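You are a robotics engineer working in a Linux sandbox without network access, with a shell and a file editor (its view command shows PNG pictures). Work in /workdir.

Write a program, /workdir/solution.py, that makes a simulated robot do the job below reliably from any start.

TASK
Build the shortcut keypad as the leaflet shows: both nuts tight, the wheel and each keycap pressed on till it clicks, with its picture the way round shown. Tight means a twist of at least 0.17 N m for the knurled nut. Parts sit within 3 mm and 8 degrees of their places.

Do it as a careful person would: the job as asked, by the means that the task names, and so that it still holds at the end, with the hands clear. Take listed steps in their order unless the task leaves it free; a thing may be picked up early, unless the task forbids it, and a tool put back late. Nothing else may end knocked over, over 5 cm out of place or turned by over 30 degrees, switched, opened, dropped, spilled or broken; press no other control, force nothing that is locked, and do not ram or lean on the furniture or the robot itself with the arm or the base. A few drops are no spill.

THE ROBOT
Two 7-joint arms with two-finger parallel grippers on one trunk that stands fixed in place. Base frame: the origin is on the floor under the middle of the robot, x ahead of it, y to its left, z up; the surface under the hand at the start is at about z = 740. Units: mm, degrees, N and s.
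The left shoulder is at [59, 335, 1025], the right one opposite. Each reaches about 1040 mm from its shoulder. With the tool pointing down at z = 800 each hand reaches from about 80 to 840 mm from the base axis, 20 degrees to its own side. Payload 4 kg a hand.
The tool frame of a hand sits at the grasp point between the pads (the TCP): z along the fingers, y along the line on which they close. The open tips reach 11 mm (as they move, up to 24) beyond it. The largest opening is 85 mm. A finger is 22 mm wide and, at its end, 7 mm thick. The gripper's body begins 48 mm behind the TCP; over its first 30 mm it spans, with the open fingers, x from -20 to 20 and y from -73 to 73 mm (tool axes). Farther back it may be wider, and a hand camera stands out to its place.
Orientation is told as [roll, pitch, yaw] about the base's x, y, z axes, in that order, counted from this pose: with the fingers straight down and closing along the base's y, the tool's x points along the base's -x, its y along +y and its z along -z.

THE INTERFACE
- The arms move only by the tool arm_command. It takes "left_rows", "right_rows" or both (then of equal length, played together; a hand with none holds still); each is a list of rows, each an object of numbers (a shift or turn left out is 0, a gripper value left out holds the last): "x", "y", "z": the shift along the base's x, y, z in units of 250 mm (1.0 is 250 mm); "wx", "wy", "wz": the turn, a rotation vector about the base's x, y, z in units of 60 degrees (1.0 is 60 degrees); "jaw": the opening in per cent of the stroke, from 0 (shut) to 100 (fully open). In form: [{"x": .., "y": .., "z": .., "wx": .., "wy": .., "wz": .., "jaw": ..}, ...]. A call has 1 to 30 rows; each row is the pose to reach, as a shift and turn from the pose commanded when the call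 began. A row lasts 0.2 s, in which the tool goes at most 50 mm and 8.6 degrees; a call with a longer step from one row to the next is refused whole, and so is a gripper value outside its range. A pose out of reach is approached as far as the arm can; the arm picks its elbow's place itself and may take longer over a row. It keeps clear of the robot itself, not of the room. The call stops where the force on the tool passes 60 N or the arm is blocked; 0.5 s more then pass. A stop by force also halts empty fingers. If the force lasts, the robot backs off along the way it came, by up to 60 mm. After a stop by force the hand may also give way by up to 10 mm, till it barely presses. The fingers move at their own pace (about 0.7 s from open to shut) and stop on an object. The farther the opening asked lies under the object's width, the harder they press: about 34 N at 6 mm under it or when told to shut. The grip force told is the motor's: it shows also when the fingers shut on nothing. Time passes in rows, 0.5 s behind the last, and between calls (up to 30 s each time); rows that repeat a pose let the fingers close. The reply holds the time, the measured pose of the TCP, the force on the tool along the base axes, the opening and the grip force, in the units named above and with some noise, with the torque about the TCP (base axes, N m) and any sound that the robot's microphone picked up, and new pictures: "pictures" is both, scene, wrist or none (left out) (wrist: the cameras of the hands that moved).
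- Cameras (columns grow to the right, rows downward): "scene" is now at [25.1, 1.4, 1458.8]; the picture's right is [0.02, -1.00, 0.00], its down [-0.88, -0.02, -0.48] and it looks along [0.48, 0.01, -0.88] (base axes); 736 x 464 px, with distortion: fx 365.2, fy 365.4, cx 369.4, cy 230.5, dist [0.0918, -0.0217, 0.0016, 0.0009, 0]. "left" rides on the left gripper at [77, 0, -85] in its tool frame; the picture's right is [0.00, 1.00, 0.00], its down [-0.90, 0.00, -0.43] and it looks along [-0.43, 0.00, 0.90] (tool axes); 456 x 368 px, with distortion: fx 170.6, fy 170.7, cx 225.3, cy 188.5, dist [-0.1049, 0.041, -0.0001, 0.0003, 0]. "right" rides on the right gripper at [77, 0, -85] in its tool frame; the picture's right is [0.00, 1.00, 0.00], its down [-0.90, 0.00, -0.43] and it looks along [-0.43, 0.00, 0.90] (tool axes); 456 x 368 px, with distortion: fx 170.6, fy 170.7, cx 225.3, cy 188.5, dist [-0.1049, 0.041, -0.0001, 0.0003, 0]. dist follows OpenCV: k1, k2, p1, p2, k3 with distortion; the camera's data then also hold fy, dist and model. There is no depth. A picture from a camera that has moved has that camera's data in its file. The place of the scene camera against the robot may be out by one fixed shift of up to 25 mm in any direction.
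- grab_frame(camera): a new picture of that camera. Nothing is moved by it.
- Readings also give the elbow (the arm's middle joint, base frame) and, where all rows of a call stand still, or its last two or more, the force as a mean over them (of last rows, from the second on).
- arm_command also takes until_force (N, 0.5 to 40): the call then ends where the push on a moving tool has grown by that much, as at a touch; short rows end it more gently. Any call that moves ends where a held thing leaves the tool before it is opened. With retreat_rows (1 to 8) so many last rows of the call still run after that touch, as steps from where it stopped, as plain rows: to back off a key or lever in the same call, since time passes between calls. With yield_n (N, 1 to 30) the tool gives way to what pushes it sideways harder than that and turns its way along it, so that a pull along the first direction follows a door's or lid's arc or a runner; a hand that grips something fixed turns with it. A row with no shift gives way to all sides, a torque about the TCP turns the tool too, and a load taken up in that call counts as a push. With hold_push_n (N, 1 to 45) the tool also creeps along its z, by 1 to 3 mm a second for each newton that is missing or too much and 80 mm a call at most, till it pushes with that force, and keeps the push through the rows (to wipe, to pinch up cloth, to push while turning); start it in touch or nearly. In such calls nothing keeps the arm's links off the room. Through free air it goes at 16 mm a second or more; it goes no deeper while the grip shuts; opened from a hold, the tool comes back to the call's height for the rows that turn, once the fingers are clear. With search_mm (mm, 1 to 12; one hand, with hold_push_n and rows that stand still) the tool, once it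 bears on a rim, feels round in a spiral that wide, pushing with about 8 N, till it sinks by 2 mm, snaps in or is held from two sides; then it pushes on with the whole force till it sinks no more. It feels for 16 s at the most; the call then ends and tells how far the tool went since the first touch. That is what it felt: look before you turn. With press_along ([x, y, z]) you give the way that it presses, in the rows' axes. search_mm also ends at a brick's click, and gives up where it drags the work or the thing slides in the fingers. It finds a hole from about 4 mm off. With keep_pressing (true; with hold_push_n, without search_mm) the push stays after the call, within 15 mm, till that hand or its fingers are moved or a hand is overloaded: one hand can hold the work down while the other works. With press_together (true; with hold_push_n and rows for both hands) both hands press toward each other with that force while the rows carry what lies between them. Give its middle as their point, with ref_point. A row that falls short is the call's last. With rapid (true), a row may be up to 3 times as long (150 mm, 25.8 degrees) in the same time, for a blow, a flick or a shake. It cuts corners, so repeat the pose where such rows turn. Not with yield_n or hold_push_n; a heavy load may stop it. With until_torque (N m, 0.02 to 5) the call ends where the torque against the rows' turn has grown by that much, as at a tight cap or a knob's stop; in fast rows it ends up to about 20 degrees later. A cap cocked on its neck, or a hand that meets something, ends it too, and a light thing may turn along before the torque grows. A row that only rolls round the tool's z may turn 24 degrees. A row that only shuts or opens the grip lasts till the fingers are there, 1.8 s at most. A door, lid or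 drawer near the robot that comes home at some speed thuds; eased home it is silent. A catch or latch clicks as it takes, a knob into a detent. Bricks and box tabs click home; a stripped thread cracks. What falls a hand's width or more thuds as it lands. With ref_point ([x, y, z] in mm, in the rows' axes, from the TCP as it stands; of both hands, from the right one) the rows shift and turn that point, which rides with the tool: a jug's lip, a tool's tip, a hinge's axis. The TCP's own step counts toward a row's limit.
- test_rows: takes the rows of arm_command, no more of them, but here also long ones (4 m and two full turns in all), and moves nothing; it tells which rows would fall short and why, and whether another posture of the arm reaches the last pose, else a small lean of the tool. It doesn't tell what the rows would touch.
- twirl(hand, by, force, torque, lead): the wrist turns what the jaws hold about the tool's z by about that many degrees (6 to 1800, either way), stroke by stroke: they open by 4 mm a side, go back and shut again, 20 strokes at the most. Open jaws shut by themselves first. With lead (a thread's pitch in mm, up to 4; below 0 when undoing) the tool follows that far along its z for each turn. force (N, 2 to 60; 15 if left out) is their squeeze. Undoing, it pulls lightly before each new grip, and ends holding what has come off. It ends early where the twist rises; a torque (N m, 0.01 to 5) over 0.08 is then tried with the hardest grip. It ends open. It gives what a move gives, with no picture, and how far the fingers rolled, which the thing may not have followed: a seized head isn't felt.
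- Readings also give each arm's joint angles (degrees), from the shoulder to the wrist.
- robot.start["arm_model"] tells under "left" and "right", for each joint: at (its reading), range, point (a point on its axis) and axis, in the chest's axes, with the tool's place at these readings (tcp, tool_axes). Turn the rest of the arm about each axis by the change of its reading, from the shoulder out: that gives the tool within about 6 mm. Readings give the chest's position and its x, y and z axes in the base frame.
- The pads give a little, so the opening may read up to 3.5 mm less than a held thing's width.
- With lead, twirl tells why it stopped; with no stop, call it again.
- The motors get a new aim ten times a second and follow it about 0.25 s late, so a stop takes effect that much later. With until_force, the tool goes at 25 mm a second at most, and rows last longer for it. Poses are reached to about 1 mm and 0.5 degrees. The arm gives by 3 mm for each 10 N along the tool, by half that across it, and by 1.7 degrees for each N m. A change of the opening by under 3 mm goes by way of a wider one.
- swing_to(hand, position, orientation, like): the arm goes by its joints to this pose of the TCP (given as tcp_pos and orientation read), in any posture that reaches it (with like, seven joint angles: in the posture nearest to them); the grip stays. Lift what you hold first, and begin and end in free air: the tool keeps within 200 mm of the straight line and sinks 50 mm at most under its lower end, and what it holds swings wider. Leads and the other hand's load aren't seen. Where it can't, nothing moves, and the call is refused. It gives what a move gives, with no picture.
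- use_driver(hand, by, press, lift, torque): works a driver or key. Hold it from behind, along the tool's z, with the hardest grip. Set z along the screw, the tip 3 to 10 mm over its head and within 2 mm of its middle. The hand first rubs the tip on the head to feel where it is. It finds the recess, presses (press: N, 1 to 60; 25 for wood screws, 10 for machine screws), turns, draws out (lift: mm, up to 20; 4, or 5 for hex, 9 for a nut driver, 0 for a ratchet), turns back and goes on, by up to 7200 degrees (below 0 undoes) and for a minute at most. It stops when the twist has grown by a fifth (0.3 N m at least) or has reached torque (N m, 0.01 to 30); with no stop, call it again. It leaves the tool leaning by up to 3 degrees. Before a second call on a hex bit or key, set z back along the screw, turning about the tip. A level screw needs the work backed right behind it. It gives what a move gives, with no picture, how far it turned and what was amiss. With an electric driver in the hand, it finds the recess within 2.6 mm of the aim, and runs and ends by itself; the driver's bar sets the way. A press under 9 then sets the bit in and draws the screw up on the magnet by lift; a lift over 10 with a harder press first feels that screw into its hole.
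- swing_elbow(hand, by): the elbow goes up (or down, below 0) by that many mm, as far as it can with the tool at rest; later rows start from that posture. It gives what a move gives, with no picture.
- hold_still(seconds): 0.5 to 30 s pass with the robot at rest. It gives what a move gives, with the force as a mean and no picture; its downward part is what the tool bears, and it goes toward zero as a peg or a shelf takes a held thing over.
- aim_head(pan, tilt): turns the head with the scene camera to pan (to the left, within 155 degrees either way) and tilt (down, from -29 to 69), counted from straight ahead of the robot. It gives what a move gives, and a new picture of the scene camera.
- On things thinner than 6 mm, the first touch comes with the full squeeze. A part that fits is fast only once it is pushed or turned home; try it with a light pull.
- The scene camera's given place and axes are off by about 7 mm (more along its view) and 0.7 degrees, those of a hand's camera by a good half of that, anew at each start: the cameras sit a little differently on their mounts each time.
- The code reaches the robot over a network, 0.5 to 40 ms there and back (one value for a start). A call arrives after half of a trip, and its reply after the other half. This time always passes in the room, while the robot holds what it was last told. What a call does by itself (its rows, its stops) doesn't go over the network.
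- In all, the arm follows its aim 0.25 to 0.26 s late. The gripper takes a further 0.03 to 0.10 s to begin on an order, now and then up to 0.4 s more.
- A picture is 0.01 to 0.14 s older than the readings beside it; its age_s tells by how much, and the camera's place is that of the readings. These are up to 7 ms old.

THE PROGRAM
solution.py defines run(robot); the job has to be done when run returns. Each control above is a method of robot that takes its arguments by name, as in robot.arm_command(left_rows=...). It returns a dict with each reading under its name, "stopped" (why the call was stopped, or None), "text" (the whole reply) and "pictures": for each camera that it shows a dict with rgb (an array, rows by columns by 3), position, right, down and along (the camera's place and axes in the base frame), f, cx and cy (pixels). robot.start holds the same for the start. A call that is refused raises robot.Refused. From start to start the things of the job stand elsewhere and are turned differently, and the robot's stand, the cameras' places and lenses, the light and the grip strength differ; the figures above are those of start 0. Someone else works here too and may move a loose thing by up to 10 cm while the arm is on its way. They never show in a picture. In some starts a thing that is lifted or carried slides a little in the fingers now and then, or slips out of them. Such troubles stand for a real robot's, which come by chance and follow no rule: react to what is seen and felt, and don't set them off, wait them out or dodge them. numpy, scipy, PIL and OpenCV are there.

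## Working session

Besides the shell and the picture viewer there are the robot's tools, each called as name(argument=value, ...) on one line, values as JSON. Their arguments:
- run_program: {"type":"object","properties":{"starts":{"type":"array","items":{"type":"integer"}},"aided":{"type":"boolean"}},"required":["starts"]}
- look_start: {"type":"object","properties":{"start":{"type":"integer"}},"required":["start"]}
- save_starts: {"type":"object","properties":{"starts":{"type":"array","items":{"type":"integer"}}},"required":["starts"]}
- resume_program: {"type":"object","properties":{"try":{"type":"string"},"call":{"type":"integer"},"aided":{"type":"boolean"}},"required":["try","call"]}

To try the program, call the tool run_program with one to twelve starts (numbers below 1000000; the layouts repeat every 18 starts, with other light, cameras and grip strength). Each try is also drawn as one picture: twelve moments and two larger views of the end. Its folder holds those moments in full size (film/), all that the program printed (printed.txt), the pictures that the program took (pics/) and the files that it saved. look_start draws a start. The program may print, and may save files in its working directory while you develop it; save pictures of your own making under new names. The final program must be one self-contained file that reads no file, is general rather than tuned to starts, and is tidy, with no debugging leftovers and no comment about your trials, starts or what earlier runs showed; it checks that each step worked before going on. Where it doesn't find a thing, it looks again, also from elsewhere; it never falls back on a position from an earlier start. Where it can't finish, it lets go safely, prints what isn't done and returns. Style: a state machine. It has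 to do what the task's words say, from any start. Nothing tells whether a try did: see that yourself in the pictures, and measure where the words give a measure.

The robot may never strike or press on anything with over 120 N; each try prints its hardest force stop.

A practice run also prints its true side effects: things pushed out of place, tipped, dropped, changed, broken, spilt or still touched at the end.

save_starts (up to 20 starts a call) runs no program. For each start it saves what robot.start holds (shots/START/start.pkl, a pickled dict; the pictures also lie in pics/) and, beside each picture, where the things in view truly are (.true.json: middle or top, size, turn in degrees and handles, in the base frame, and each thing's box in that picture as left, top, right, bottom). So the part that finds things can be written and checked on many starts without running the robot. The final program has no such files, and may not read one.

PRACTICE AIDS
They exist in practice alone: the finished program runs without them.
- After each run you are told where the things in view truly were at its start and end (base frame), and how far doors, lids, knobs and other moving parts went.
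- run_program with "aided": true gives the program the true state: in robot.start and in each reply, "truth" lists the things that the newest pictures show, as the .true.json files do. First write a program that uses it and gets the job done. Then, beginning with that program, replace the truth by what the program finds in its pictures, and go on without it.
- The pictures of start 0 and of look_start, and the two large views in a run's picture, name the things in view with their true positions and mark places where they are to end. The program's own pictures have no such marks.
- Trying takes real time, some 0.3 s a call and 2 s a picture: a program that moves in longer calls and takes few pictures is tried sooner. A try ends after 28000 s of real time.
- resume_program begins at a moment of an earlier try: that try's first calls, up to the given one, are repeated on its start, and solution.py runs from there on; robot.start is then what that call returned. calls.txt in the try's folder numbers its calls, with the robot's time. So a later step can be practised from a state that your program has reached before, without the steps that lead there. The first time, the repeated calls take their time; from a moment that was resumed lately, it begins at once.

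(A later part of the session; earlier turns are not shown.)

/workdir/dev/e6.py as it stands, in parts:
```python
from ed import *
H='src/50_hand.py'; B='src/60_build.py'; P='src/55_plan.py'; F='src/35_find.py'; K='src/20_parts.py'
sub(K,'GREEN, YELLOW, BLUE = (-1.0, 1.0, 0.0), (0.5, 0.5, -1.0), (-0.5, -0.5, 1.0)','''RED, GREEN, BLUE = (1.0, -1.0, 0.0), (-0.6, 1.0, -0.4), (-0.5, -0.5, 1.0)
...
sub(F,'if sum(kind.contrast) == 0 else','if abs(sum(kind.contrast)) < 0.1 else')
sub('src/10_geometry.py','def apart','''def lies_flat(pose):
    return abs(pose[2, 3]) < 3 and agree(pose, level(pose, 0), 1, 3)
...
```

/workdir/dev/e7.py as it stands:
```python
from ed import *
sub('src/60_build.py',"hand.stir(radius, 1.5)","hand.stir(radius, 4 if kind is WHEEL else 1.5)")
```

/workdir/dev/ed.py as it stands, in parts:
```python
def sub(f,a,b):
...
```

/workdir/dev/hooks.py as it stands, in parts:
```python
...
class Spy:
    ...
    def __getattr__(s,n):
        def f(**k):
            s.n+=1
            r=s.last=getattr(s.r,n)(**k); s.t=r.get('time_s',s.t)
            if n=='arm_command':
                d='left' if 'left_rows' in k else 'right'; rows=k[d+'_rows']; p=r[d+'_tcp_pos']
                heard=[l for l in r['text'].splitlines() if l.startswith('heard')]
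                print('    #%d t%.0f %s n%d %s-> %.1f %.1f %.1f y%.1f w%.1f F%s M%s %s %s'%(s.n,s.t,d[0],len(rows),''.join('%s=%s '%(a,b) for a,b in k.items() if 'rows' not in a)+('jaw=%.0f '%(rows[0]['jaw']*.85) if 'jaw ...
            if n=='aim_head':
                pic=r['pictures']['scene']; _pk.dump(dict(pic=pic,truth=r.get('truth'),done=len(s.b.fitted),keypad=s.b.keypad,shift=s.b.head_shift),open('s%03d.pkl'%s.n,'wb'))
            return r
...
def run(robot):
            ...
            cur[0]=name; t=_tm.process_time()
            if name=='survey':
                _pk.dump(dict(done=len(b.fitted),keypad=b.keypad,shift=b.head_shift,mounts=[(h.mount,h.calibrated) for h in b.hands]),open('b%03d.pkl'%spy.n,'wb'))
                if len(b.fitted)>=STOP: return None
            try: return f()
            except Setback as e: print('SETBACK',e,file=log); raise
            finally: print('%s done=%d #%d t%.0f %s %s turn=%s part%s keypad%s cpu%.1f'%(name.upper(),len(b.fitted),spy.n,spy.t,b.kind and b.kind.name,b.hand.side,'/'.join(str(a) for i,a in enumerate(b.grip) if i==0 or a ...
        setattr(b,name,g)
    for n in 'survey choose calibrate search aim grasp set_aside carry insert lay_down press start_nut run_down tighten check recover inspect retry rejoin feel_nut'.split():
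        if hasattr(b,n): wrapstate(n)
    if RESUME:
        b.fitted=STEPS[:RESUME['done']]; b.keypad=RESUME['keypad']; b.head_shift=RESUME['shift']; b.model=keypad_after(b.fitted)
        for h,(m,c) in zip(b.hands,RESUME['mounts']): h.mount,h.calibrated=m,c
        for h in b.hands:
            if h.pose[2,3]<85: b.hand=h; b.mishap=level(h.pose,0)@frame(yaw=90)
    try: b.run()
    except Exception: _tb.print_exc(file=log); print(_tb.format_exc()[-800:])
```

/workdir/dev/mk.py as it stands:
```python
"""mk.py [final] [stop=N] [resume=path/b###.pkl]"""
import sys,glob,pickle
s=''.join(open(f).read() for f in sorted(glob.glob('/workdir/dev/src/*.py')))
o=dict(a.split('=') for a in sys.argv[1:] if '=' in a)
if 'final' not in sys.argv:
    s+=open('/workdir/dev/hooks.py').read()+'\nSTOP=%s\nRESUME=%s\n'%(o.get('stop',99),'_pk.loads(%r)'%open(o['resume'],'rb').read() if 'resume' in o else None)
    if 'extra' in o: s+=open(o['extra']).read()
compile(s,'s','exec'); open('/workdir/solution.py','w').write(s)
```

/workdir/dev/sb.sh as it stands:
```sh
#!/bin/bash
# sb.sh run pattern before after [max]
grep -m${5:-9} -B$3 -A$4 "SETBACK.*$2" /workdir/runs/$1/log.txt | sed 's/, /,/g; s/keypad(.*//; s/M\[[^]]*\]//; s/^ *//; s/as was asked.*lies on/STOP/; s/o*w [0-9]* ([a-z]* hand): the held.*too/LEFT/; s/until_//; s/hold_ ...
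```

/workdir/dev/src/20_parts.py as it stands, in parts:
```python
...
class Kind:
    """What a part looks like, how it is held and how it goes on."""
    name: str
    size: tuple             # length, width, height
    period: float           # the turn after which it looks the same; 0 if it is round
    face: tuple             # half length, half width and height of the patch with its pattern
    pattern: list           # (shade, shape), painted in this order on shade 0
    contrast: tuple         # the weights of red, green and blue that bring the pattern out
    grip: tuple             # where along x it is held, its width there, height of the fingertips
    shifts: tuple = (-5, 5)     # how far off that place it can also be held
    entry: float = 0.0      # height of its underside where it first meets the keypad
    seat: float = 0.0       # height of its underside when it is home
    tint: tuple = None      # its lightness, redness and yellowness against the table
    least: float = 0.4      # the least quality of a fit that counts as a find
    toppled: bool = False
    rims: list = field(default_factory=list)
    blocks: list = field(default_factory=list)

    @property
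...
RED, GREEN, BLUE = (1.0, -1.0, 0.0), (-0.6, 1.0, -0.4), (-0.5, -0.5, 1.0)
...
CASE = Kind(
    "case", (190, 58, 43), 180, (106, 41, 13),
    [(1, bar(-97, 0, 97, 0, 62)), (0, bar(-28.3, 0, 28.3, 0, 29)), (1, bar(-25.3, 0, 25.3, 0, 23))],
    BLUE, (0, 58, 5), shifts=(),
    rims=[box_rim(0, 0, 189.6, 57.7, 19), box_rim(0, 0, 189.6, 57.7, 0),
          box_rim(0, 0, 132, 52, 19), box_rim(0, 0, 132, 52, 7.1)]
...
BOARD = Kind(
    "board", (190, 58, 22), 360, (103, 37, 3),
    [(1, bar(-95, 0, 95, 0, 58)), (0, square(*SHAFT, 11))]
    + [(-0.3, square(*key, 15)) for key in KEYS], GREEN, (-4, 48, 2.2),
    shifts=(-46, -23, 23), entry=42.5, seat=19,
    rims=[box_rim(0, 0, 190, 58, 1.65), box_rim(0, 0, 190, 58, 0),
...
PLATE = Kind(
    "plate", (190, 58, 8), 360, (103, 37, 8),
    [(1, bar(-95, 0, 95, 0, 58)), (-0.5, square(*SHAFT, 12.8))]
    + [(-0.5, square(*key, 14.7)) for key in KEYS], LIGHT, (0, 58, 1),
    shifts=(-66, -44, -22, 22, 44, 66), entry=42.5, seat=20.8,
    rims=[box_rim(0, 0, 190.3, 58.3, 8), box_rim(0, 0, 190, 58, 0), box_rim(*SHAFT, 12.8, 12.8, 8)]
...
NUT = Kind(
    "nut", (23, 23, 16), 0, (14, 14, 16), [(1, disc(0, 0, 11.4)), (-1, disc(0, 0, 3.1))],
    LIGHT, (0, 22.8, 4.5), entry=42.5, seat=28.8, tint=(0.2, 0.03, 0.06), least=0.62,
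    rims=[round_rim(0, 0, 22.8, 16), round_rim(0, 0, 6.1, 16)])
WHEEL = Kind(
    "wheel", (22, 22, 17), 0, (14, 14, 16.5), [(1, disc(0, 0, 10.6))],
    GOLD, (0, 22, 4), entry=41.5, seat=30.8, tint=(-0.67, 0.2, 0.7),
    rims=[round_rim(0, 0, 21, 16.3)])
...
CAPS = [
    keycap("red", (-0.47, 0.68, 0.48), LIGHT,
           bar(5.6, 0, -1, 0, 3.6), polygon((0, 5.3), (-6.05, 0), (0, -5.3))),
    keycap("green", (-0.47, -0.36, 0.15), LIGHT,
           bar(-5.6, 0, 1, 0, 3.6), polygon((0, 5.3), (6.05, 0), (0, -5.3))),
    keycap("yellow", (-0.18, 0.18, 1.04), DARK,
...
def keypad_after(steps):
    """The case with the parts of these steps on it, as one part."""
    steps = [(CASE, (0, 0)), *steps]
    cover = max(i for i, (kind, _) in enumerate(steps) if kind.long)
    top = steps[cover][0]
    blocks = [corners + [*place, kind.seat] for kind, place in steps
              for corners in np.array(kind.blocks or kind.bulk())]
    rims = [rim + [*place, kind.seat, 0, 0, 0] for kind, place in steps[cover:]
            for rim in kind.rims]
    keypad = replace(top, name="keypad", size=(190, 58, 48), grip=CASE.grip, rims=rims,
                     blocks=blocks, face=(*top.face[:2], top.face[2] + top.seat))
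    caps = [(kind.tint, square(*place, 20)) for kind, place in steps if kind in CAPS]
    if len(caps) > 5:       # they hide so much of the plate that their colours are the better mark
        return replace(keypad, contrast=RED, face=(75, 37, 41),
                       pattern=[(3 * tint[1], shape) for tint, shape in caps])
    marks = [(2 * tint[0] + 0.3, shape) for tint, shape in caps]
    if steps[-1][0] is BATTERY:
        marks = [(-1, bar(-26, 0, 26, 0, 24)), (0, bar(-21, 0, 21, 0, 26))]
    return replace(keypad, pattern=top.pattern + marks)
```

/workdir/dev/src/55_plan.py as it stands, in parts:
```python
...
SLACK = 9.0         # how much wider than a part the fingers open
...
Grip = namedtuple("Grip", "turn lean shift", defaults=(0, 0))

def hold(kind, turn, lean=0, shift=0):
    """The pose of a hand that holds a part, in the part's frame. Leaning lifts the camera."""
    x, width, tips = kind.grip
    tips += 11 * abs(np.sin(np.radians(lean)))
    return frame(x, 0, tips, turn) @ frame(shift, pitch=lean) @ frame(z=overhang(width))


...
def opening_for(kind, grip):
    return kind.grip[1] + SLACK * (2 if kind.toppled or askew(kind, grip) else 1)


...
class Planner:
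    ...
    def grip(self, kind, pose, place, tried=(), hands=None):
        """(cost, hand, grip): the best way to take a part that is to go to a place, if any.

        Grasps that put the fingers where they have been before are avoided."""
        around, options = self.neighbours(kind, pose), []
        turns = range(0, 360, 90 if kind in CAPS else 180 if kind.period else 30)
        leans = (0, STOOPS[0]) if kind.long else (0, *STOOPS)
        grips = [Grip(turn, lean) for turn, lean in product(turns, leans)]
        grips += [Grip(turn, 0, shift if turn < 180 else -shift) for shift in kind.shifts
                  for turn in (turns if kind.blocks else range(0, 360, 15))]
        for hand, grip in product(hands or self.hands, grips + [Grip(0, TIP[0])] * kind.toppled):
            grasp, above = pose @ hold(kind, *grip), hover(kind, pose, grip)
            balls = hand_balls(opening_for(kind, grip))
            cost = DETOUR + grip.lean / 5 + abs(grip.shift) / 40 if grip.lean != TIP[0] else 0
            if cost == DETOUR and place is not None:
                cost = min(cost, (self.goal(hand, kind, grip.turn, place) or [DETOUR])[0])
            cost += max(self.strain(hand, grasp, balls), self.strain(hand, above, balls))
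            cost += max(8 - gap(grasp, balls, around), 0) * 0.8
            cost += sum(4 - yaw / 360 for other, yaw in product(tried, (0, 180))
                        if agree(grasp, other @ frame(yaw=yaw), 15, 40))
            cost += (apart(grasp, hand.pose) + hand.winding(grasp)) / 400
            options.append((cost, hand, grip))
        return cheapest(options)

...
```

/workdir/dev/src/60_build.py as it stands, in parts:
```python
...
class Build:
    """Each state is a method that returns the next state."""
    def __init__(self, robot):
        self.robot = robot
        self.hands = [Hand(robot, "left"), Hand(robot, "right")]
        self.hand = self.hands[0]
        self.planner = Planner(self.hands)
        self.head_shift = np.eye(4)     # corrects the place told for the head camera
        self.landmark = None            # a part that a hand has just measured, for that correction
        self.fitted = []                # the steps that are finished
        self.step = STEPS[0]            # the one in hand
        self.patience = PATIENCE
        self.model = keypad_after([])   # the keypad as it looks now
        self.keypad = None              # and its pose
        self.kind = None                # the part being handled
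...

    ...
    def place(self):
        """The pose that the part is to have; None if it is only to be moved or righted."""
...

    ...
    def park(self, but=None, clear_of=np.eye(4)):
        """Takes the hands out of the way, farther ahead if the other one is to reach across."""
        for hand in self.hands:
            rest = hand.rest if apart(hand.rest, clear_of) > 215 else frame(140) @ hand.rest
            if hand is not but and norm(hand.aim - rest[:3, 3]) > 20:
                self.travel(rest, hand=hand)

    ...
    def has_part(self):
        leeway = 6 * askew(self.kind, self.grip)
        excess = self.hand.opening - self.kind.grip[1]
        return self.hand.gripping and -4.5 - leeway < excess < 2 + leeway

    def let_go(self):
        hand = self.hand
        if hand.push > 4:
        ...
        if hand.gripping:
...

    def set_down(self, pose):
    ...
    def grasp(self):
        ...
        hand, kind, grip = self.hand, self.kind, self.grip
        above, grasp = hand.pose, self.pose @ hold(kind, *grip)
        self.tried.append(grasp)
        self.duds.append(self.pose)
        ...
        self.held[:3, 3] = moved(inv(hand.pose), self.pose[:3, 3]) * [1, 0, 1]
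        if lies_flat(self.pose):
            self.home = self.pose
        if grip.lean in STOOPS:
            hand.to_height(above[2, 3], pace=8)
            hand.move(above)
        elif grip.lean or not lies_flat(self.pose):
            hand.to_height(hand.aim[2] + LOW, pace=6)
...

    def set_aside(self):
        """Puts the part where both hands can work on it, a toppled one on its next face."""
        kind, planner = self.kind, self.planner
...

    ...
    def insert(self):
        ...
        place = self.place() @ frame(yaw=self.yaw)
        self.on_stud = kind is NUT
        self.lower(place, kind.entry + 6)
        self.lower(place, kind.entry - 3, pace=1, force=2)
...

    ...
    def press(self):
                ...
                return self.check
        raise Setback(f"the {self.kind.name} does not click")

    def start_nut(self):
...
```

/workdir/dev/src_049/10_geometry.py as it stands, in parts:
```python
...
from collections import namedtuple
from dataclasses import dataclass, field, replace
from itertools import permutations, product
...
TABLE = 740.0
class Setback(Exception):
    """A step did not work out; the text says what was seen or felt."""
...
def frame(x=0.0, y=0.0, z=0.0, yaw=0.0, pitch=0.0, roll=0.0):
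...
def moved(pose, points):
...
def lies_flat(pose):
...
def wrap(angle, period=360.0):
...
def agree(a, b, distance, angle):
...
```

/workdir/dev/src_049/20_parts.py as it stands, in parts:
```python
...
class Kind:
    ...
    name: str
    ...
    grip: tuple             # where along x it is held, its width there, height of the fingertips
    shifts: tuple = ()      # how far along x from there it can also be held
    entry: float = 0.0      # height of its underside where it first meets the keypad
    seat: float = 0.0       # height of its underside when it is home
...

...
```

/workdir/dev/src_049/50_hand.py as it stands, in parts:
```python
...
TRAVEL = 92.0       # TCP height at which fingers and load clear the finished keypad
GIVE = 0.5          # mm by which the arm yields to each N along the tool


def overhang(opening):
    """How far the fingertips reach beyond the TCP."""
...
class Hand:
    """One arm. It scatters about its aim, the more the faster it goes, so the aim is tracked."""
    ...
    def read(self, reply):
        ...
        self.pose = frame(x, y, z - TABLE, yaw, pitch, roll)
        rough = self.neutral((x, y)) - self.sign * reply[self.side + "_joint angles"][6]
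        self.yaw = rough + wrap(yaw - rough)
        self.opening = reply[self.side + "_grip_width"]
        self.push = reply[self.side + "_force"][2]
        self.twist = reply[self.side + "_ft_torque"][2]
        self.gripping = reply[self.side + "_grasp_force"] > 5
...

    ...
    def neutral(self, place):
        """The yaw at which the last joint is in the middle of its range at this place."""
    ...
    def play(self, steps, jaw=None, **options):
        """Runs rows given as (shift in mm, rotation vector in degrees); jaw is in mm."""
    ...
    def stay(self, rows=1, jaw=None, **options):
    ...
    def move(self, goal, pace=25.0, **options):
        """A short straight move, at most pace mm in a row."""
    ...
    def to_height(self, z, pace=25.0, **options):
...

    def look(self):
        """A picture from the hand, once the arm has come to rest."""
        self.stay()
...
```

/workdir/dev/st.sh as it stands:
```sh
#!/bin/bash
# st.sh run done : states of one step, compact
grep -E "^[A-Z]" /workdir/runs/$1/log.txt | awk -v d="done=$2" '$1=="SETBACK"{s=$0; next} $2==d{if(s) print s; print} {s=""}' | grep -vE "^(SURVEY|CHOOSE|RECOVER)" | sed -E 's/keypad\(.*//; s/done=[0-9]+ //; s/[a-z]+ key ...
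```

```bash
cd /workdir/dev; cat > e_.py <<'E'
from ed import *
f='src/20_parts.py'
sub(f,"""    shifts: tuple = (-5, 5)     # how far off that place it can also be held
""","""    shifts: tuple = ()      # how far along x from there it can also be held
""")
sub(f,"""    BLUE, (0, 58, 5), shifts=(),
""","""    BLUE, (0, 58, 5),
""")
f='src/50_hand.py'
sub(f,"""GIVE = 0.5          # mm by which the arm yields to each N along the tool
""","""GIVE = 0.5          # mm by which the arm yields to each N along the tool
POSTURE = [0, 20, 0, 85, 0, 75, 120]    # joint angles with the elbow up and no joint near its end
""")
sub(f,"""        rough = self.neutral((x, y)) - self.sign * reply[self.side + "_joint angles"][6]
        self.yaw = rough + wrap(yaw - rough)
""","""        joints = np.array(reply[self.side + "_joint angles"])
        rough = self.neutral((x, y)) - self.sign * joints[6]
        self.yaw = rough + wrap(yaw - rough)
        self.contorted = np.abs(joints - POSTURE)[:6].max() > 100
""")
sub(f,"""    def look(self):
""","""    def unwind(self):
        \"\"\"Swings the arm into its usual posture, high above the table.\"\"\"
        self.to_height(400)
        for ahead in (0, 80, -80):
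            x, y = self.rest[0, 3] + ahead, self.rest[1, 3]
            with suppress(self.robot.Refused):
                self.read(self.robot.swing_to(hand=self.side, position=[x, y, TABLE + 400],
                                              orientation=[0, 0, 80 * self.sign], like=POSTURE))
                self.aim, self.doubt = self.pose[:3, 3].copy(), 1.0
                return

    def look(self):
""")
sub(f,"x, y = self.rest[0, 3] + ahead, self.rest[1, 3]","x, y = (self.rest[:2, 3] + [ahead, 0]).tolist()")
sub('src/10_geometry.py',"from dataclasses","from contextlib import suppress\nfrom dataclasses")
f='src/55_plan.py'
sub(f,"""def hold(kind, turn, lean=0, shift=0):
""","""def breadth(kind, turn):
    \"\"\"How wide a part is between the fingers.\"\"\"
    return kind.size[0] if kind.blocks and turn % 180 else kind.grip[1]


def hold(kind, turn, lean=0, shift=0):
""")
sub(f,"""    x, width, tips = kind.grip
""","""    (x, _, tips), width = kind.grip, breadth(kind, turn)
""")
sub(f,"return kind.grip[1] + SLACK * (2 if","return breadth(kind, grip.turn) + SLACK * (2 if")
sub(f,"""        grips += [Grip(turn, 0, shift if turn < 180 else -shift) for shift in kind.shifts
                  for turn in (turns if kind.blocks else range(0, 360, 15))]
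""","""        grips += [Grip(turn, 0, -x if turn else x) for turn, x in product(turns, kind.shifts)]
        across = () if kind.long else (90, 270) if kind.blocks else range(0, 360, 15)
        grips += [Grip(turn, 0, shift) for turn, shift in product(across, (-7, 7))]
""")
f='src/60_build.py'
sub(f,"excess = self.hand.opening - self.kind.grip[1]","excess = self.hand.opening - breadth(self.kind, self.grip.turn)")
sub(f,"""        for hand in self.hands:
            rest = hand.rest""","""        for hand in self.hands:
            if hand.contorted and hand is not but:
                hand.unwind()
            rest = hand.rest""")
sub(f,"""    def let_go(self):
""","""    def holds_fast(self):
        \"\"\"Tries by a light pull whether the held part has gone home on the keypad.\"\"\"
        hand = self.hand
        hand.stay(6, hold_push_n=1)
        seated = hand.pose[2, 3]
        hand.to_height(seated + 3, pace=1)
        hand.stay(6)
        fast = hand.push < -1
        hand.to_height(seated, pace=1)
        return fast

    def let_go(self):
""")
sub(f,"""        self.on_stud = kind is NUT
""","""        self.on_stud, hand.clicked = kind is NUT, False
""")
sub(f,"""        hand = self.hand
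        hand.clicked = False
        for force""","""        hand = self.hand
        for force""")
sub(f,"""        raise Setback(f"the {self.kind.name} does not click")
""","""        if not (hand.gripping and self.holds_fast()):
            raise Setback(f"the {self.kind.name} does not click")
        self.let_go()
        return self.check
""")
sub(f,"""        if lies_flat(self.pose):
            self.home = self.pose
""","""        if lies_flat(self.pose):
            self.home = self.pose
        elif kind in (*CAPS, WHEEL) and agree(self.pose, self.place(), 3, 8 if kind.period else 181):
            hand.clicked = False
            return self.press
""")
sub(f,"""        above, grasp = hand.pose, self.pose @ hold(kind, *grip)
""","""        if kind.shifts and sum(agree(self.pose, dud, 8, 8) for dud in self.duds) > 1:
            return self.drag
        above, grasp = hand.pose, self.pose @ hold(kind, *grip)
""")
sub(f,"""    def set_aside(self):
""","""    def drag(self):
        \"\"\"Slides a part that the fingers cannot get round away from the keypad, by its top.\"\"\"
        hand, (x, _, z) = self.hand, moved(inv(self.keypad), self.pose[:3, 3])
        away = self.pose[:3, 3] - moved(self.keypad, [np.clip(x, -66, 66), 0, z])
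        away *= 40 / (norm(away) + 0.01)
        hand.stay(jaw=2)
        hand.to_height(overhang(2), pace=2.5, until_force=3)
        hand.move(frame(*away) @ hand.pose, pace=3, hold_push_n=4)
        self.mishap, self.duds = frame(*away) @ self.pose, []
        self.patience -= 20
        return self.survey

    def set_aside(self):
""")
sub('src/20_parts.py',"""grip=CASE.grip, rims=rims,
                     blocks=blocks, face""","""grip=CASE.grip, shifts=(), rims=rims,
                     blocks=blocks, face""")
sub('src/50_hand.py',"""        self.push = reply[self.side + "_force"][2]
""","""        self.push = reply.get(self.side + "_mean force", reply[self.side + "_force"])[2]
""")
E
python3 e_.py; awk 'length>100{print FILENAME": "FNR}' src/*.py
```

```text
src/60_build.py: 296
```

```bash
cd /workdir/dev; cat > e_.py <<'E'
from ed import *
sub('src/50_hand.py',"""        self.push = reply.get(self.side + "_mean force", reply[self.side + "_force"])[2]
""","""        self.push = reply[self.side + "_force"][2]
        self.mean_push = reply.get(self.side + "_mean force", reply[self.side + "_force"])[2]
""")
f='src/60_build.py'
sub(f,"fast = hand.push < -1","fast = hand.mean_push < -1")
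sub(f,"""        elif kind in (*CAPS, WHEEL) and agree(self.pose, self.place(), 3, 8 if kind.period else 181):
            hand.clicked = False
""","""        elif kind in (*CAPS, WHEEL) and agree(self.pose, self.place(), 3, kind.period / 45 or 181):
            hand.clicked = False
""")
sub(f,"""        elif kind in (*CAPS, WHEEL) and agree(self.pose, self.place(), 3, kind.period / 45 or 181):
""","""        elif self.on_stem():
""")
sub(f,"""    def holds_fast(self):
""","""    def on_stem(self):
        \"\"\"Whether the part is a keycap or the wheel, and lies on its place already.\"\"\"
        sway = 8 if self.kind.period else 360
        return self.kind in (*CAPS, WHEEL) and agree(self.pose, self.place(), 3, sway)

    def holds_fast(self):
""")
sub('hooks.py',"""            if n=='aim_head':""","""            if n=='swing_to': print('    #%d SWING'%s.n,k,file=s.log); print('SWING',s.n)
            if n=='aim_head':
                print('    joints',np.round(r['left_joint angles']),np.round(r['right_joint angles']),file=s.log)""")
sub('hooks.py',"set_aside carry","set_aside drag carry")
E
python3 e_.py; awk 'length>100{print FILENAME": "FNR}' src/*.py; ls ../runs/052_start141/b0[0-6]* ../runs/052_start140/b6[0-4]*
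python3 mk.py stop=1 resume=../runs/052_start141/b037.pkl
```

```text
../runs/052_start140/b613.pkl
../runs/052_start140/b646.pkl
../runs/052_start141/b000.pkl
../runs/052_start141/b015.pkl
../runs/052_start141/b017.pkl
../runs/052_start141/b037.pkl
../runs/052_start141/b052.pkl
../runs/052_start141/b054.pkl
../runs/052_start141/b061.pkl
```

resume_program(try="052_start141", call=37, aided=true)

```text
start 141: the program ran to its end; ended at 212 s after 75 calls; force stops 0; side effects: none; picture: runs/056_start141/film.png
truly, at the start (base frame, mm): keypad case middle [431.0, -20.0, 761.0], turned -90.0 degrees; flat battery middle [331.0, 304.0, 746.0], turned 70.0 degrees; switch board middle [457.0, 205.0, 751.0], turned -85.0 degrees; key plate middle [550.0, 73.0, 744.0], turned 91.0 degrees; knurled nut middle [283.0, -53.0, 748.0], turned -176.0 degrees; knurled nut middle [349.0, -123.0, 748.0], turned 61.0 degrees; red keycap middle [428.0, -239.0, 746.0], turned 78.0 degrees; green keycap middle [392.0, -164.0, 746.0], turned 79.0 degrees; yellow keycap middle [370.0, 44.0, 746.0], turned 53.0 degrees; blue keycap middle [397.0, -290.0, 746.0], turned -92.0 degrees; white keycap middle [561.0, -290.0, 746.0], turned 47.0 degrees; black keycap middle [514.0, -120.0, 746.0], turned 169.0 degrees; orange keycap middle [457.0, -176.0, 746.0], turned 12.0 degrees; purple keycap middle [308.0, 5.0, 746.0], turned 106.0 degrees; keypad wheel middle [350.0, -10.0, 748.0], turned -76.0 degrees; pastels middle [498.0, -600.0, 750.0], turned -84.0 degrees
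truly, at the end (base frame, mm): keypad case middle [431.0, -20.0, 761.0], turned -90.0 degrees; flat battery middle [430.0, -20.0, 752.0], turned 90.0 degrees; switch board middle [457.0, 205.0, 751.0], turned -85.0 degrees; key plate middle [550.0, 73.0, 744.0], turned 91.0 degrees; knurled nut middle [283.0, -53.0, 748.0], turned -176.0 degrees; knurled nut middle [349.0, -123.0, 748.0], turned 61.0 degrees; red keycap middle [428.0, -239.0, 746.0], turned 78.0 degrees; green keycap middle [392.0, -164.0, 746.0], turned 79.0 degrees; yellow keycap middle [370.0, 44.0, 746.0], turned 53.0 degrees; blue keycap middle [397.0, -290.0, 746.0], turned -92.0 degrees; white keycap middle [561.0, -290.0, 746.0], turned 47.0 degrees; black keycap middle [514.0, -120.0, 746.0], turned 169.0 degrees; orange keycap middle [457.0, -176.0, 746.0], turned 12.0 degrees; purple keycap middle [308.0, 5.0, 746.0], turned 106.0 degrees; keypad wheel middle [350.0, -10.0, 748.0], turned -76.0 degrees; lid middle [650.0, 570.0, 908.0], turned -95.0 degrees
not done: board, plate, nut, nut, red keycap, green keycap, white keycap, black keycap, yellow keycap, orange keycap, blue keycap, purple keycap, wheel
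```

```bash
cd /workdir/dev; ./st.sh 056_start141 0; cat > x10.py <<'E'

# test: long parts end up against the keypad; a cap's click is overheard; a clicked cap is doubted
_carry=Build.carry; _done=set()
def carry(self):
    if self.kind in (BOARD,PLATE) and self.kind not in _done:
        _done.add(self.kind); nxt=_carry(self)
        h=self.hand; y=moved(inv(self.keypad),h.pose[:3,3])[1]; s=np.sign(y)
        if self.kind is BOARD:
            self.set_down(self.keypad@frame(0,s*76,0,self.yaw)); h.to_height(70); h.stay(jaw=2); h.to_height(24,pace=2.5,until_force=3)
            h.move(frame(*(self.keypad[:3,1]*-s*20))@h.pose,pace=3,hold_push_n=4)
        else:
            h.move(frame(*(self.keypad[:3,1]*-s*(abs(y)-45)))@h.pose); h.stay(jaw=70)
        raise Setback('test')
    return _carry(self)
Build.carry=carry
_read=Hand.read; _deaf=[False]
def read(h,reply):
    _read(h,reply)
    if _deaf[0]: h.clicked=False
Hand.read=read
_press=Build.press
def press(self):
    _deaf[0]=self.kind in (CAPS[0],WHEEL)
    n=_press(self); _deaf[0]=False
    if self.kind is CAPS[2] and self.kind not in _done: _done.add(self.kind); raise Setback('test')
    return n
Build.press=press
E
python3 mk.py extra=x10.py
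```

```text
AIM #3 battery r 270/0/7 (476.5 -22.7 0.0 y89.0) | CALIBRATE #15 battery r 270/0/7 (476.5 -22.7 0.0 y89.0) | AIM #21 battery r 270/0/7 (474.1 -23.7 0.0 y89.3) | AIM #24 battery r 270/0/7 (475.3 -24.3 0.0 y88.9) | GRASP #29 battery r 270/0/7 (475.3 -24.3 0.0 y88.9) | SET_ASIDE #34 battery r 270/0/7 (475.3 -24.3 0.0 y88.9) | AIM #40 battery l 0 (357.2 108.8 0.0 y30.6) | GRASP #44 battery l 0 (357.2 108.8 0.0 y30.6) | CARRY #50 battery l 0 (357.2 108.8 0.0 y30.6) | INSERT #55 battery l 0 (357.2 108.8 0.0 y30.6) | RETRY #55 battery l 0 (357.2 108.8 0.0 y30.6) | CARRY #61 battery l 0 (357.2 108.8 0.0 y30.6) | INSERT #65 battery l 0 (357.2 108.8 0.0 y30.6) | LAY_DOWN #68 battery l 0 (357.2 108.8 0.0 y30.6) | 
```

run_program(starts=[137], aided=true)

```text
start 137: the program ran to its end; ended at 1573 s after 892 calls; force stops 0; side effects: none; picture: runs/057_start137/film.png
truly, at the start (base frame, mm): keypad case middle [536.0, 66.0, 761.0], turned -109.0 degrees; flat battery middle [357.0, 246.0, 746.0], turned 28.0 degrees; switch board middle [514.0, 310.0, 751.0], turned -96.0 degrees; key plate middle [657.0, 294.0, 744.0], turned -90.0 degrees; knurled nut middle [672.0, 32.0, 748.0], turned -69.0 degrees; knurled nut middle [679.0, 102.0, 748.0], turned -22.0 degrees; red keycap middle [570.0, -170.0, 746.0], turned -114.0 degrees; green keycap middle [577.0, -242.0, 746.0], turned 123.0 degrees; yellow keycap middle [329.0, 154.0, 746.0], turned 17.0 degrees; blue keycap middle [637.0, 132.0, 746.0], turned -152.0 degrees; white keycap middle [420.0, 191.0, 746.0], turned 66.0 degrees; black keycap middle [710.0, -247.0, 746.0], turned -77.0 degrees; orange keycap middle [430.0, 83.0, 746.0], turned -41.0 degrees; purple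 keycap middle [617.0, -201.0, 746.0], turned 105.0 degrees; keypad wheel middle [418.0, -20.0, 748.0], turned -58.0 degrees; keypad leaflet middle [842.0, 188.0, 873.0], turned -100.0 degrees
truly, at the end (base frame, mm): keypad case middle [538.0, 62.0, 761.0], turned -109.0 degrees; switch board middle [538.0, 62.0, 770.0], turned -109.0 degrees; key plate middle [537.0, 62.0, 765.0], turned -109.0 degrees; knurled nut middle [510.0, -16.0, 777.0], turned -109.0 degrees; knurled nut middle [565.0, 141.0, 777.0], turned -29.0 degrees; red keycap middle [570.0, 104.0, 779.0], turned -109.0 degrees; green keycap middle [563.0, 82.0, 779.0], turned -110.0 degrees; yellow keycap middle [555.0, 60.0, 779.0], turned -110.0 degrees; blue keycap middle [547.0, 39.0, 779.0], turned -109.0 degrees; white keycap middle [538.0, 115.0, 779.0], turned -109.0 degrees; black keycap middle [531.0, 93.0, 779.0], turned -110.0 degrees; orange keycap middle [523.0, 72.0, 779.0], turned -109.0 degrees; purple keycap middle [515.0, 50.0, 779.0], turned -109.0 degrees; keypad wheel middle [521.0, 16.0, 779.0], turned -155.0 degrees; putty eraser middle [498.0, -510.0, 749.0], turned -98.0 degrees; pastels middle [598.0, -500.0, 750.0], turned -84.0 degrees
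SWING 2
setback: test
setback: the fingers met something on their way to the board
setback: the fingers met something on their way to the board
setback: test
setback: the fingers met something on their way to the plate
setback: the fingers met something on their way to the plate
setback: test
setback: the wheel does not click
setback: the wheel does not click
setback: the wheel does not click
the keypad is built
```

```bash
cd /workdir/dev; ./st.sh 057_start137 1 | cut -c1-900; ./st.sh 057_start137 2 | cut -c1-900; grep -B3 "^DRAG" ../runs/057_start137/log.txt | cut -c1-110; ./st.sh 057_start137 9 | cut -c1-700; ./sb.sh 057_start137 "does not click" 9 6 1; grep -B6 "^PRESS done=5" ../runs/057_start137/log.txt | cut -c1-160; grep joints ../runs/057_start137/log.txt | awk 'NR%5==0'
```

```text
CHECK #45 battery l 0 (356.8 246.0 0.0 y28.8) | AIM #50 board l 180 (514.2 310.0 0.0 y-95.8) | AIM #53 board l 180 (514.2 310.0 0.0 y-95.7) | GRASP #57 board l 180 (514.2 310.0 0.0 y-95.7) | SETBACK test| CARRY #72 board l 180 (514.2 310.0 0.0 y-95.7) | AIM #80 board l 180 (479.6 87.1 0.0 y-105.7) | AIM #83 board l 180 (479.6 87.1 0.0 y-105.7) | SETBACK the fingers met something on their way to the board| GRASP #85 board l 180 (479.6 87.1 0.0 y-105.7) | AIM #92 board l 180 (479.5 87.1 0.0 y-105.6) | AIM #95 board l 180 (479.7 87.2 0.0 y-105.7) | SETBACK the fingers met something on their way to the board| GRASP #97 board l 180 (479.7 87.2 0.0 y-105.7) | AIM #104 board l 180/0/23 (479.8 87.5 0.0 y-105.6) | AIM #107 board l 180/0/46 (479.6 86.9 0.0 y-105.7) | GRASP #107 board l 180/0/46 (479.6 86.9 0.0 y-105.7) | DRAG #110 board l 180/0/46 (479.6 86.9 0.0 y-105.7) | AIM #116 board l 180 (4
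CHECK #138 board l 180 (437.8 101.9 0.0 y-103.7) | AIM #143 plate l 180 (656.7 293.6 0.0 y-89.6) | GRASP #147 plate l 180 (656.7 293.6 0.0 y-89.6) | SETBACK test| CARRY #155 plate l 180 (656.7 293.6 0.0 y-89.6) | AIM #162 plate l 180 (473.0 83.9 0.0 y-111.0) | AIM #165 plate l 180 (473.1 83.8 0.0 y-111.0) | SETBACK the fingers met something on their way to the plate| GRASP #167 plate l 180 (473.1 83.8 0.0 y-111.0) | AIM #174 plate l 180 (472.9 83.8 0.0 y-111.0) | AIM #177 plate l 180 (473.1 83.7 0.0 y-111.0) | SETBACK the fingers met something on their way to the plate| GRASP #179 plate l 180 (473.1 83.7 0.0 y-111.0) | AIM #186 plate l 180/0/-44 (473.0 83.9 0.0 y-111.0) | AIM #189 plate l 180/0/22 (472.8 83.5 0.0 y-111.0) | GRASP #189 plate l 180/0/22 (472.8 83.5 0.0 y-111.0) | DRAG #192 plate l 180/0/22 (472.8 83.5 0.0 y-111.0) | AIM #198 plate l 180 (436.6 97.6 0.0 y-111.2) | AIM #201 
    #108 t194 l n1 jaw=2 -> 480.3 92.8 89.6 y74.0 w1.7 F[0.1, -0.8, -0.4] M[-0.02, -0.02, -0.01]   
    #109 t200 l n28 until_force=3 -> 479.1 93.1 28.7 y74.0 w1.7 F[0.4, 0.3, 0.4] M[0.02, -0.02, 0.03]  as was 
    #110 t203 l n14 hold_push_n=4 -> 440.3 107.1 28.6 y74.0 w1.7 F[0.8, -1.1, 4.5] M[0.04, 0.04, 0.01]   
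DRAG done=1 #110 t203 board left turn=180/0/46 part(479.6 86.9 0.0 y-105.7) keypad(536.1 66.0 0.0 y70.6) cpu0.
--
    #190 t350 l n1 jaw=2 -> 473.6 83.9 94.0 y68.7 w2.1 F[0.5, -0.4, -0.6] M[-0.01, -0.02, 0.04]   
    #191 t357 l n28 until_force=3 -> 473.4 84.8 32.0 y68.7 w2.1 F[-1.1, -0.2, 0.0] M[-0.02, 0.0, 0.01]  as was
    #192 t360 l n14 hold_push_n=4 -> 437.3 98.6 32.1 y68.7 w1.6 F[0.0, -1.5, 3.3] M[0.01, -0.01, -0.01]   
DRAG done=2 #192 t360 plate left turn=180/0/22 part(472.8 83.5 0.0 y-111.0) keypad(535.7 65.0 0.0 y-109.5) cpu
CHECK #609 r 0 (709.2 -246.6 0.0 y-77.0) | SEARCH #614 l 0 (329.2 153.5 0.0 y15.5) | AIM #617 l 180 (329.3 153.9 0.0 y15.5) | GRASP #622 l 180 (329.3 153.9 0.0 y15.5) | CARRY #629 l 180 (329.3 153.9 0.0 y15.5) | INSERT #632 l 180 (329.3 153.9 0.0 y15.5) | SETBACK test| PRESS #635 l 180 (329.3 153.9 0.0 y15.5) | SEARCH #642 l 180 (553.0 61.9 34.6 y-110.2) | AIM #645 l 180 (553.0 61.5 34.6 y-110.2) | GRASP #649 l 180 (553.0 61.5 34.6 y-110.2) | PRESS #658 l 180 (553.0 61.5 34.6 y-110.2) | 
INSERT done=13 #768 t1342 wheel right turn=330 part(417.4 -19.3 0.0 y0.0) 
#769 t1344 r n8 hp=14 -> 522.1 17.0 57.8 y-110.0 w22.1 F[-3.1,0.1,13.7] ['heard: snap'] | wheel [ -0.1 0. -18.8] y-138 tilt0 g24
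#770 t1346 r n8 hp=16 -> 522.1 17.1 57.3 y-110.0 w22.1 F[-2.4,-1.6,14.6] | wheel [ -0.1 -0.1 -18.3] y-138 tilt0 g24
#771 t1349 r n8 hp=19 -> 522.2 17.5 53.1 y-110.0 w22.1 F[-2.9,-0.2,18.0] | wheel [ -0.2 -0.5 -14.1] y-138 tilt0 g24
#772 t1351 r n8 hp=22 -> 522.2 17.5 53.1 y-110.0 w22.1 F[-4.2,-2.0,22.8] | wheel [ -0.2 -0.5 -14.1] y-138 tilt0 g24
#773 t1352 r n6 hp=1 -> 521.6 16.7 53.0 y-110.0 w22.1 F[0.4,2.3,2.1] | wheel [ -0.6 -0.7 -14. ] y-138 tilt0 g23
#774 t1354 r n5 -> 521.0 15.3 54.0 y-110.0 w22.1 F[-0.2,-0.8,-3.9] | wheel [ 0. -1.3 -14. ] y-138 tilt0 g24
#775 t1356 r n6 -> 521.4 15.6 56.2 y-110.0 w22.1 F[-1.3,-2.6,0.6] ['heard: pop'] | wheel [ -0.4 -0.6 -14.2] y-138 tilt0 g24
#776 t1357 r n3 -> 520.9 15.6 54.1 y-110.0 w22.1 F[-1.2,-2.9,2.5] | wheel [ 0.1 -0.6 -14.1] y-138 tilt0 g24
SETBACK the wheel does not click
PRESS done=13 #776 t1357 wheel right turn=330 part(417.4 -19.3 0.0 y0.0) 
#777 t1358 r n3 -> 520.9 15.7 54.0 y-110.0 w22.1 F[-1.3,-3.1,1.8] | wheel [ 0.1 -0.7 -14. ] y-138 tilt0 g24
#778 t1359 r n4 -> 520.8 16.1 80.3 y-110.0 w22.1 F[0.8,1.0,-0.2] | wheel [ 0.2 -1.1 -14.3] y-138 tilt0 g24
#779 t1364 r n18 -> 416.8 -21.3 57.2 y-30.0 w22.1 F[-0.4,0.3,0.2] | wheel [ 1.2 -0.7 -14.2] y-58 tilt0 g25
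#780 t1365 r n1 force=3 -> 416.6 -20.7 36.2 y-29.9 w22.1 F[0.4,-0.1,0.3] | wheel [ 1.4 -0.3 -14.2] y-58 tilt0 g23
#781 t1367 r n8 force=3 -> 418.6 -19.4 24.7 y-30.0 w22.1 F[0.0,-0.3,-0.3] | wheel [ 0.4 -0.6 -13.7] y-58 tilt0 g24
    #514 t954 r n8 hold_push_n=22 -> 570.1 106.6 58.1 y-110.2 w18.0 F[-7.7, -4.6, 21.8] M[-0.13, 0.19, -0.03]   | red [ -0.1  -0.6 -19.1] y-110 tilt0 g24
    #515 t956 r n6 hold_push_n=1 -> 570.1 106.7 58.1 y-110.2 w18.0 F[0.3, 2.7, 0.0] M[0.04, -0.01, 0.01]   | red [ -0.1  -0.7 -19.1] y-110 tilt0 g24
    #516 t958 r n4 -> 569.6 105.3 58.3 y-110.2 w18.0 F[-0.9, -0.6, -3.7] M[0.0, 0.03, 0.0]   | red [ -0.6  -0.3 -19.3] y-110 tilt0 g24
    #517 t959 r n6 -> 570.0 105.8 58.8 y-110.2 w18.0 F[1.2, -1.0, -3.6] M[0.03, -0.03, -0.01]   | red [  0.   -0.8 -19.8] y-110 tilt0 g24
    #518 t960 r n3 -> 570.2 106.3 57.9 y-110.2 w18.0 F[-0.3, 1.7, -2.3] M[0.0, -0.01, -0.03]   | red [ -0.2  -0.3 -18.9] y-110 tilt0 g24
    #519 t961 r n1 jaw=27 -> 570.2 105.2 58.0 y-110.2 w27.6 F[0.3, -0.2, 0.5] M[-0.04, -0.01, -0.05]   
PRESS done=5 #519 t961 red keycap right turn=0 part(569.9 -170.3 0.0 y-114.5) keypad(536.4 64.6 0.0 y-110.2) cpu0.0
    joints [-48.  11. -39. 101.   7.  70. 107.] [ -3.   8.  13. 104.  -2.  68. 117.]
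    joints [-60.  14. -55. 102.  13.  70. 101.] [ -4.   8.  13. 104.  -2.  68. 117.]
    joints [-42.  10. -32. 102.   6.  70. 109.] [ -4.   8.  13. 104.  -2.  68. 117.]
    joints [-35.   9. -24. 102.   4.  69. 110.] [-44.  10. -34. 102.   6.  70. 108.]
    joints [-13.   7.   2. 104.  -0.  68. 115.] [-45.  11. -36. 102.   7.  69. 107.]
    joints [-48.  11. -40. 102.   8.  69. 106.] [-47.  11. -38. 103.   7.  69. 108.]
```

```bash
cd /workdir/dev; cat > e_.py <<'E'
from ed import *
f='src/60_build.py'
sub(f,"""        seated = hand.pose[2, 3]
        hand.to_height(seated + 3, pace=1)
        hand.stay(6)
        fast = hand.mean_push < -1
        hand.to_height(seated, pace=1)
        return fast
""","""        for _ in range(6):
            hand.play([(0, 0, 0.4, 0, 0, 0)] * 6)
            if hand.mean_push < -1:
                return True
        return False
""")
E
python3 e_.py; python3 mk.py
```

```text
(no output)
```

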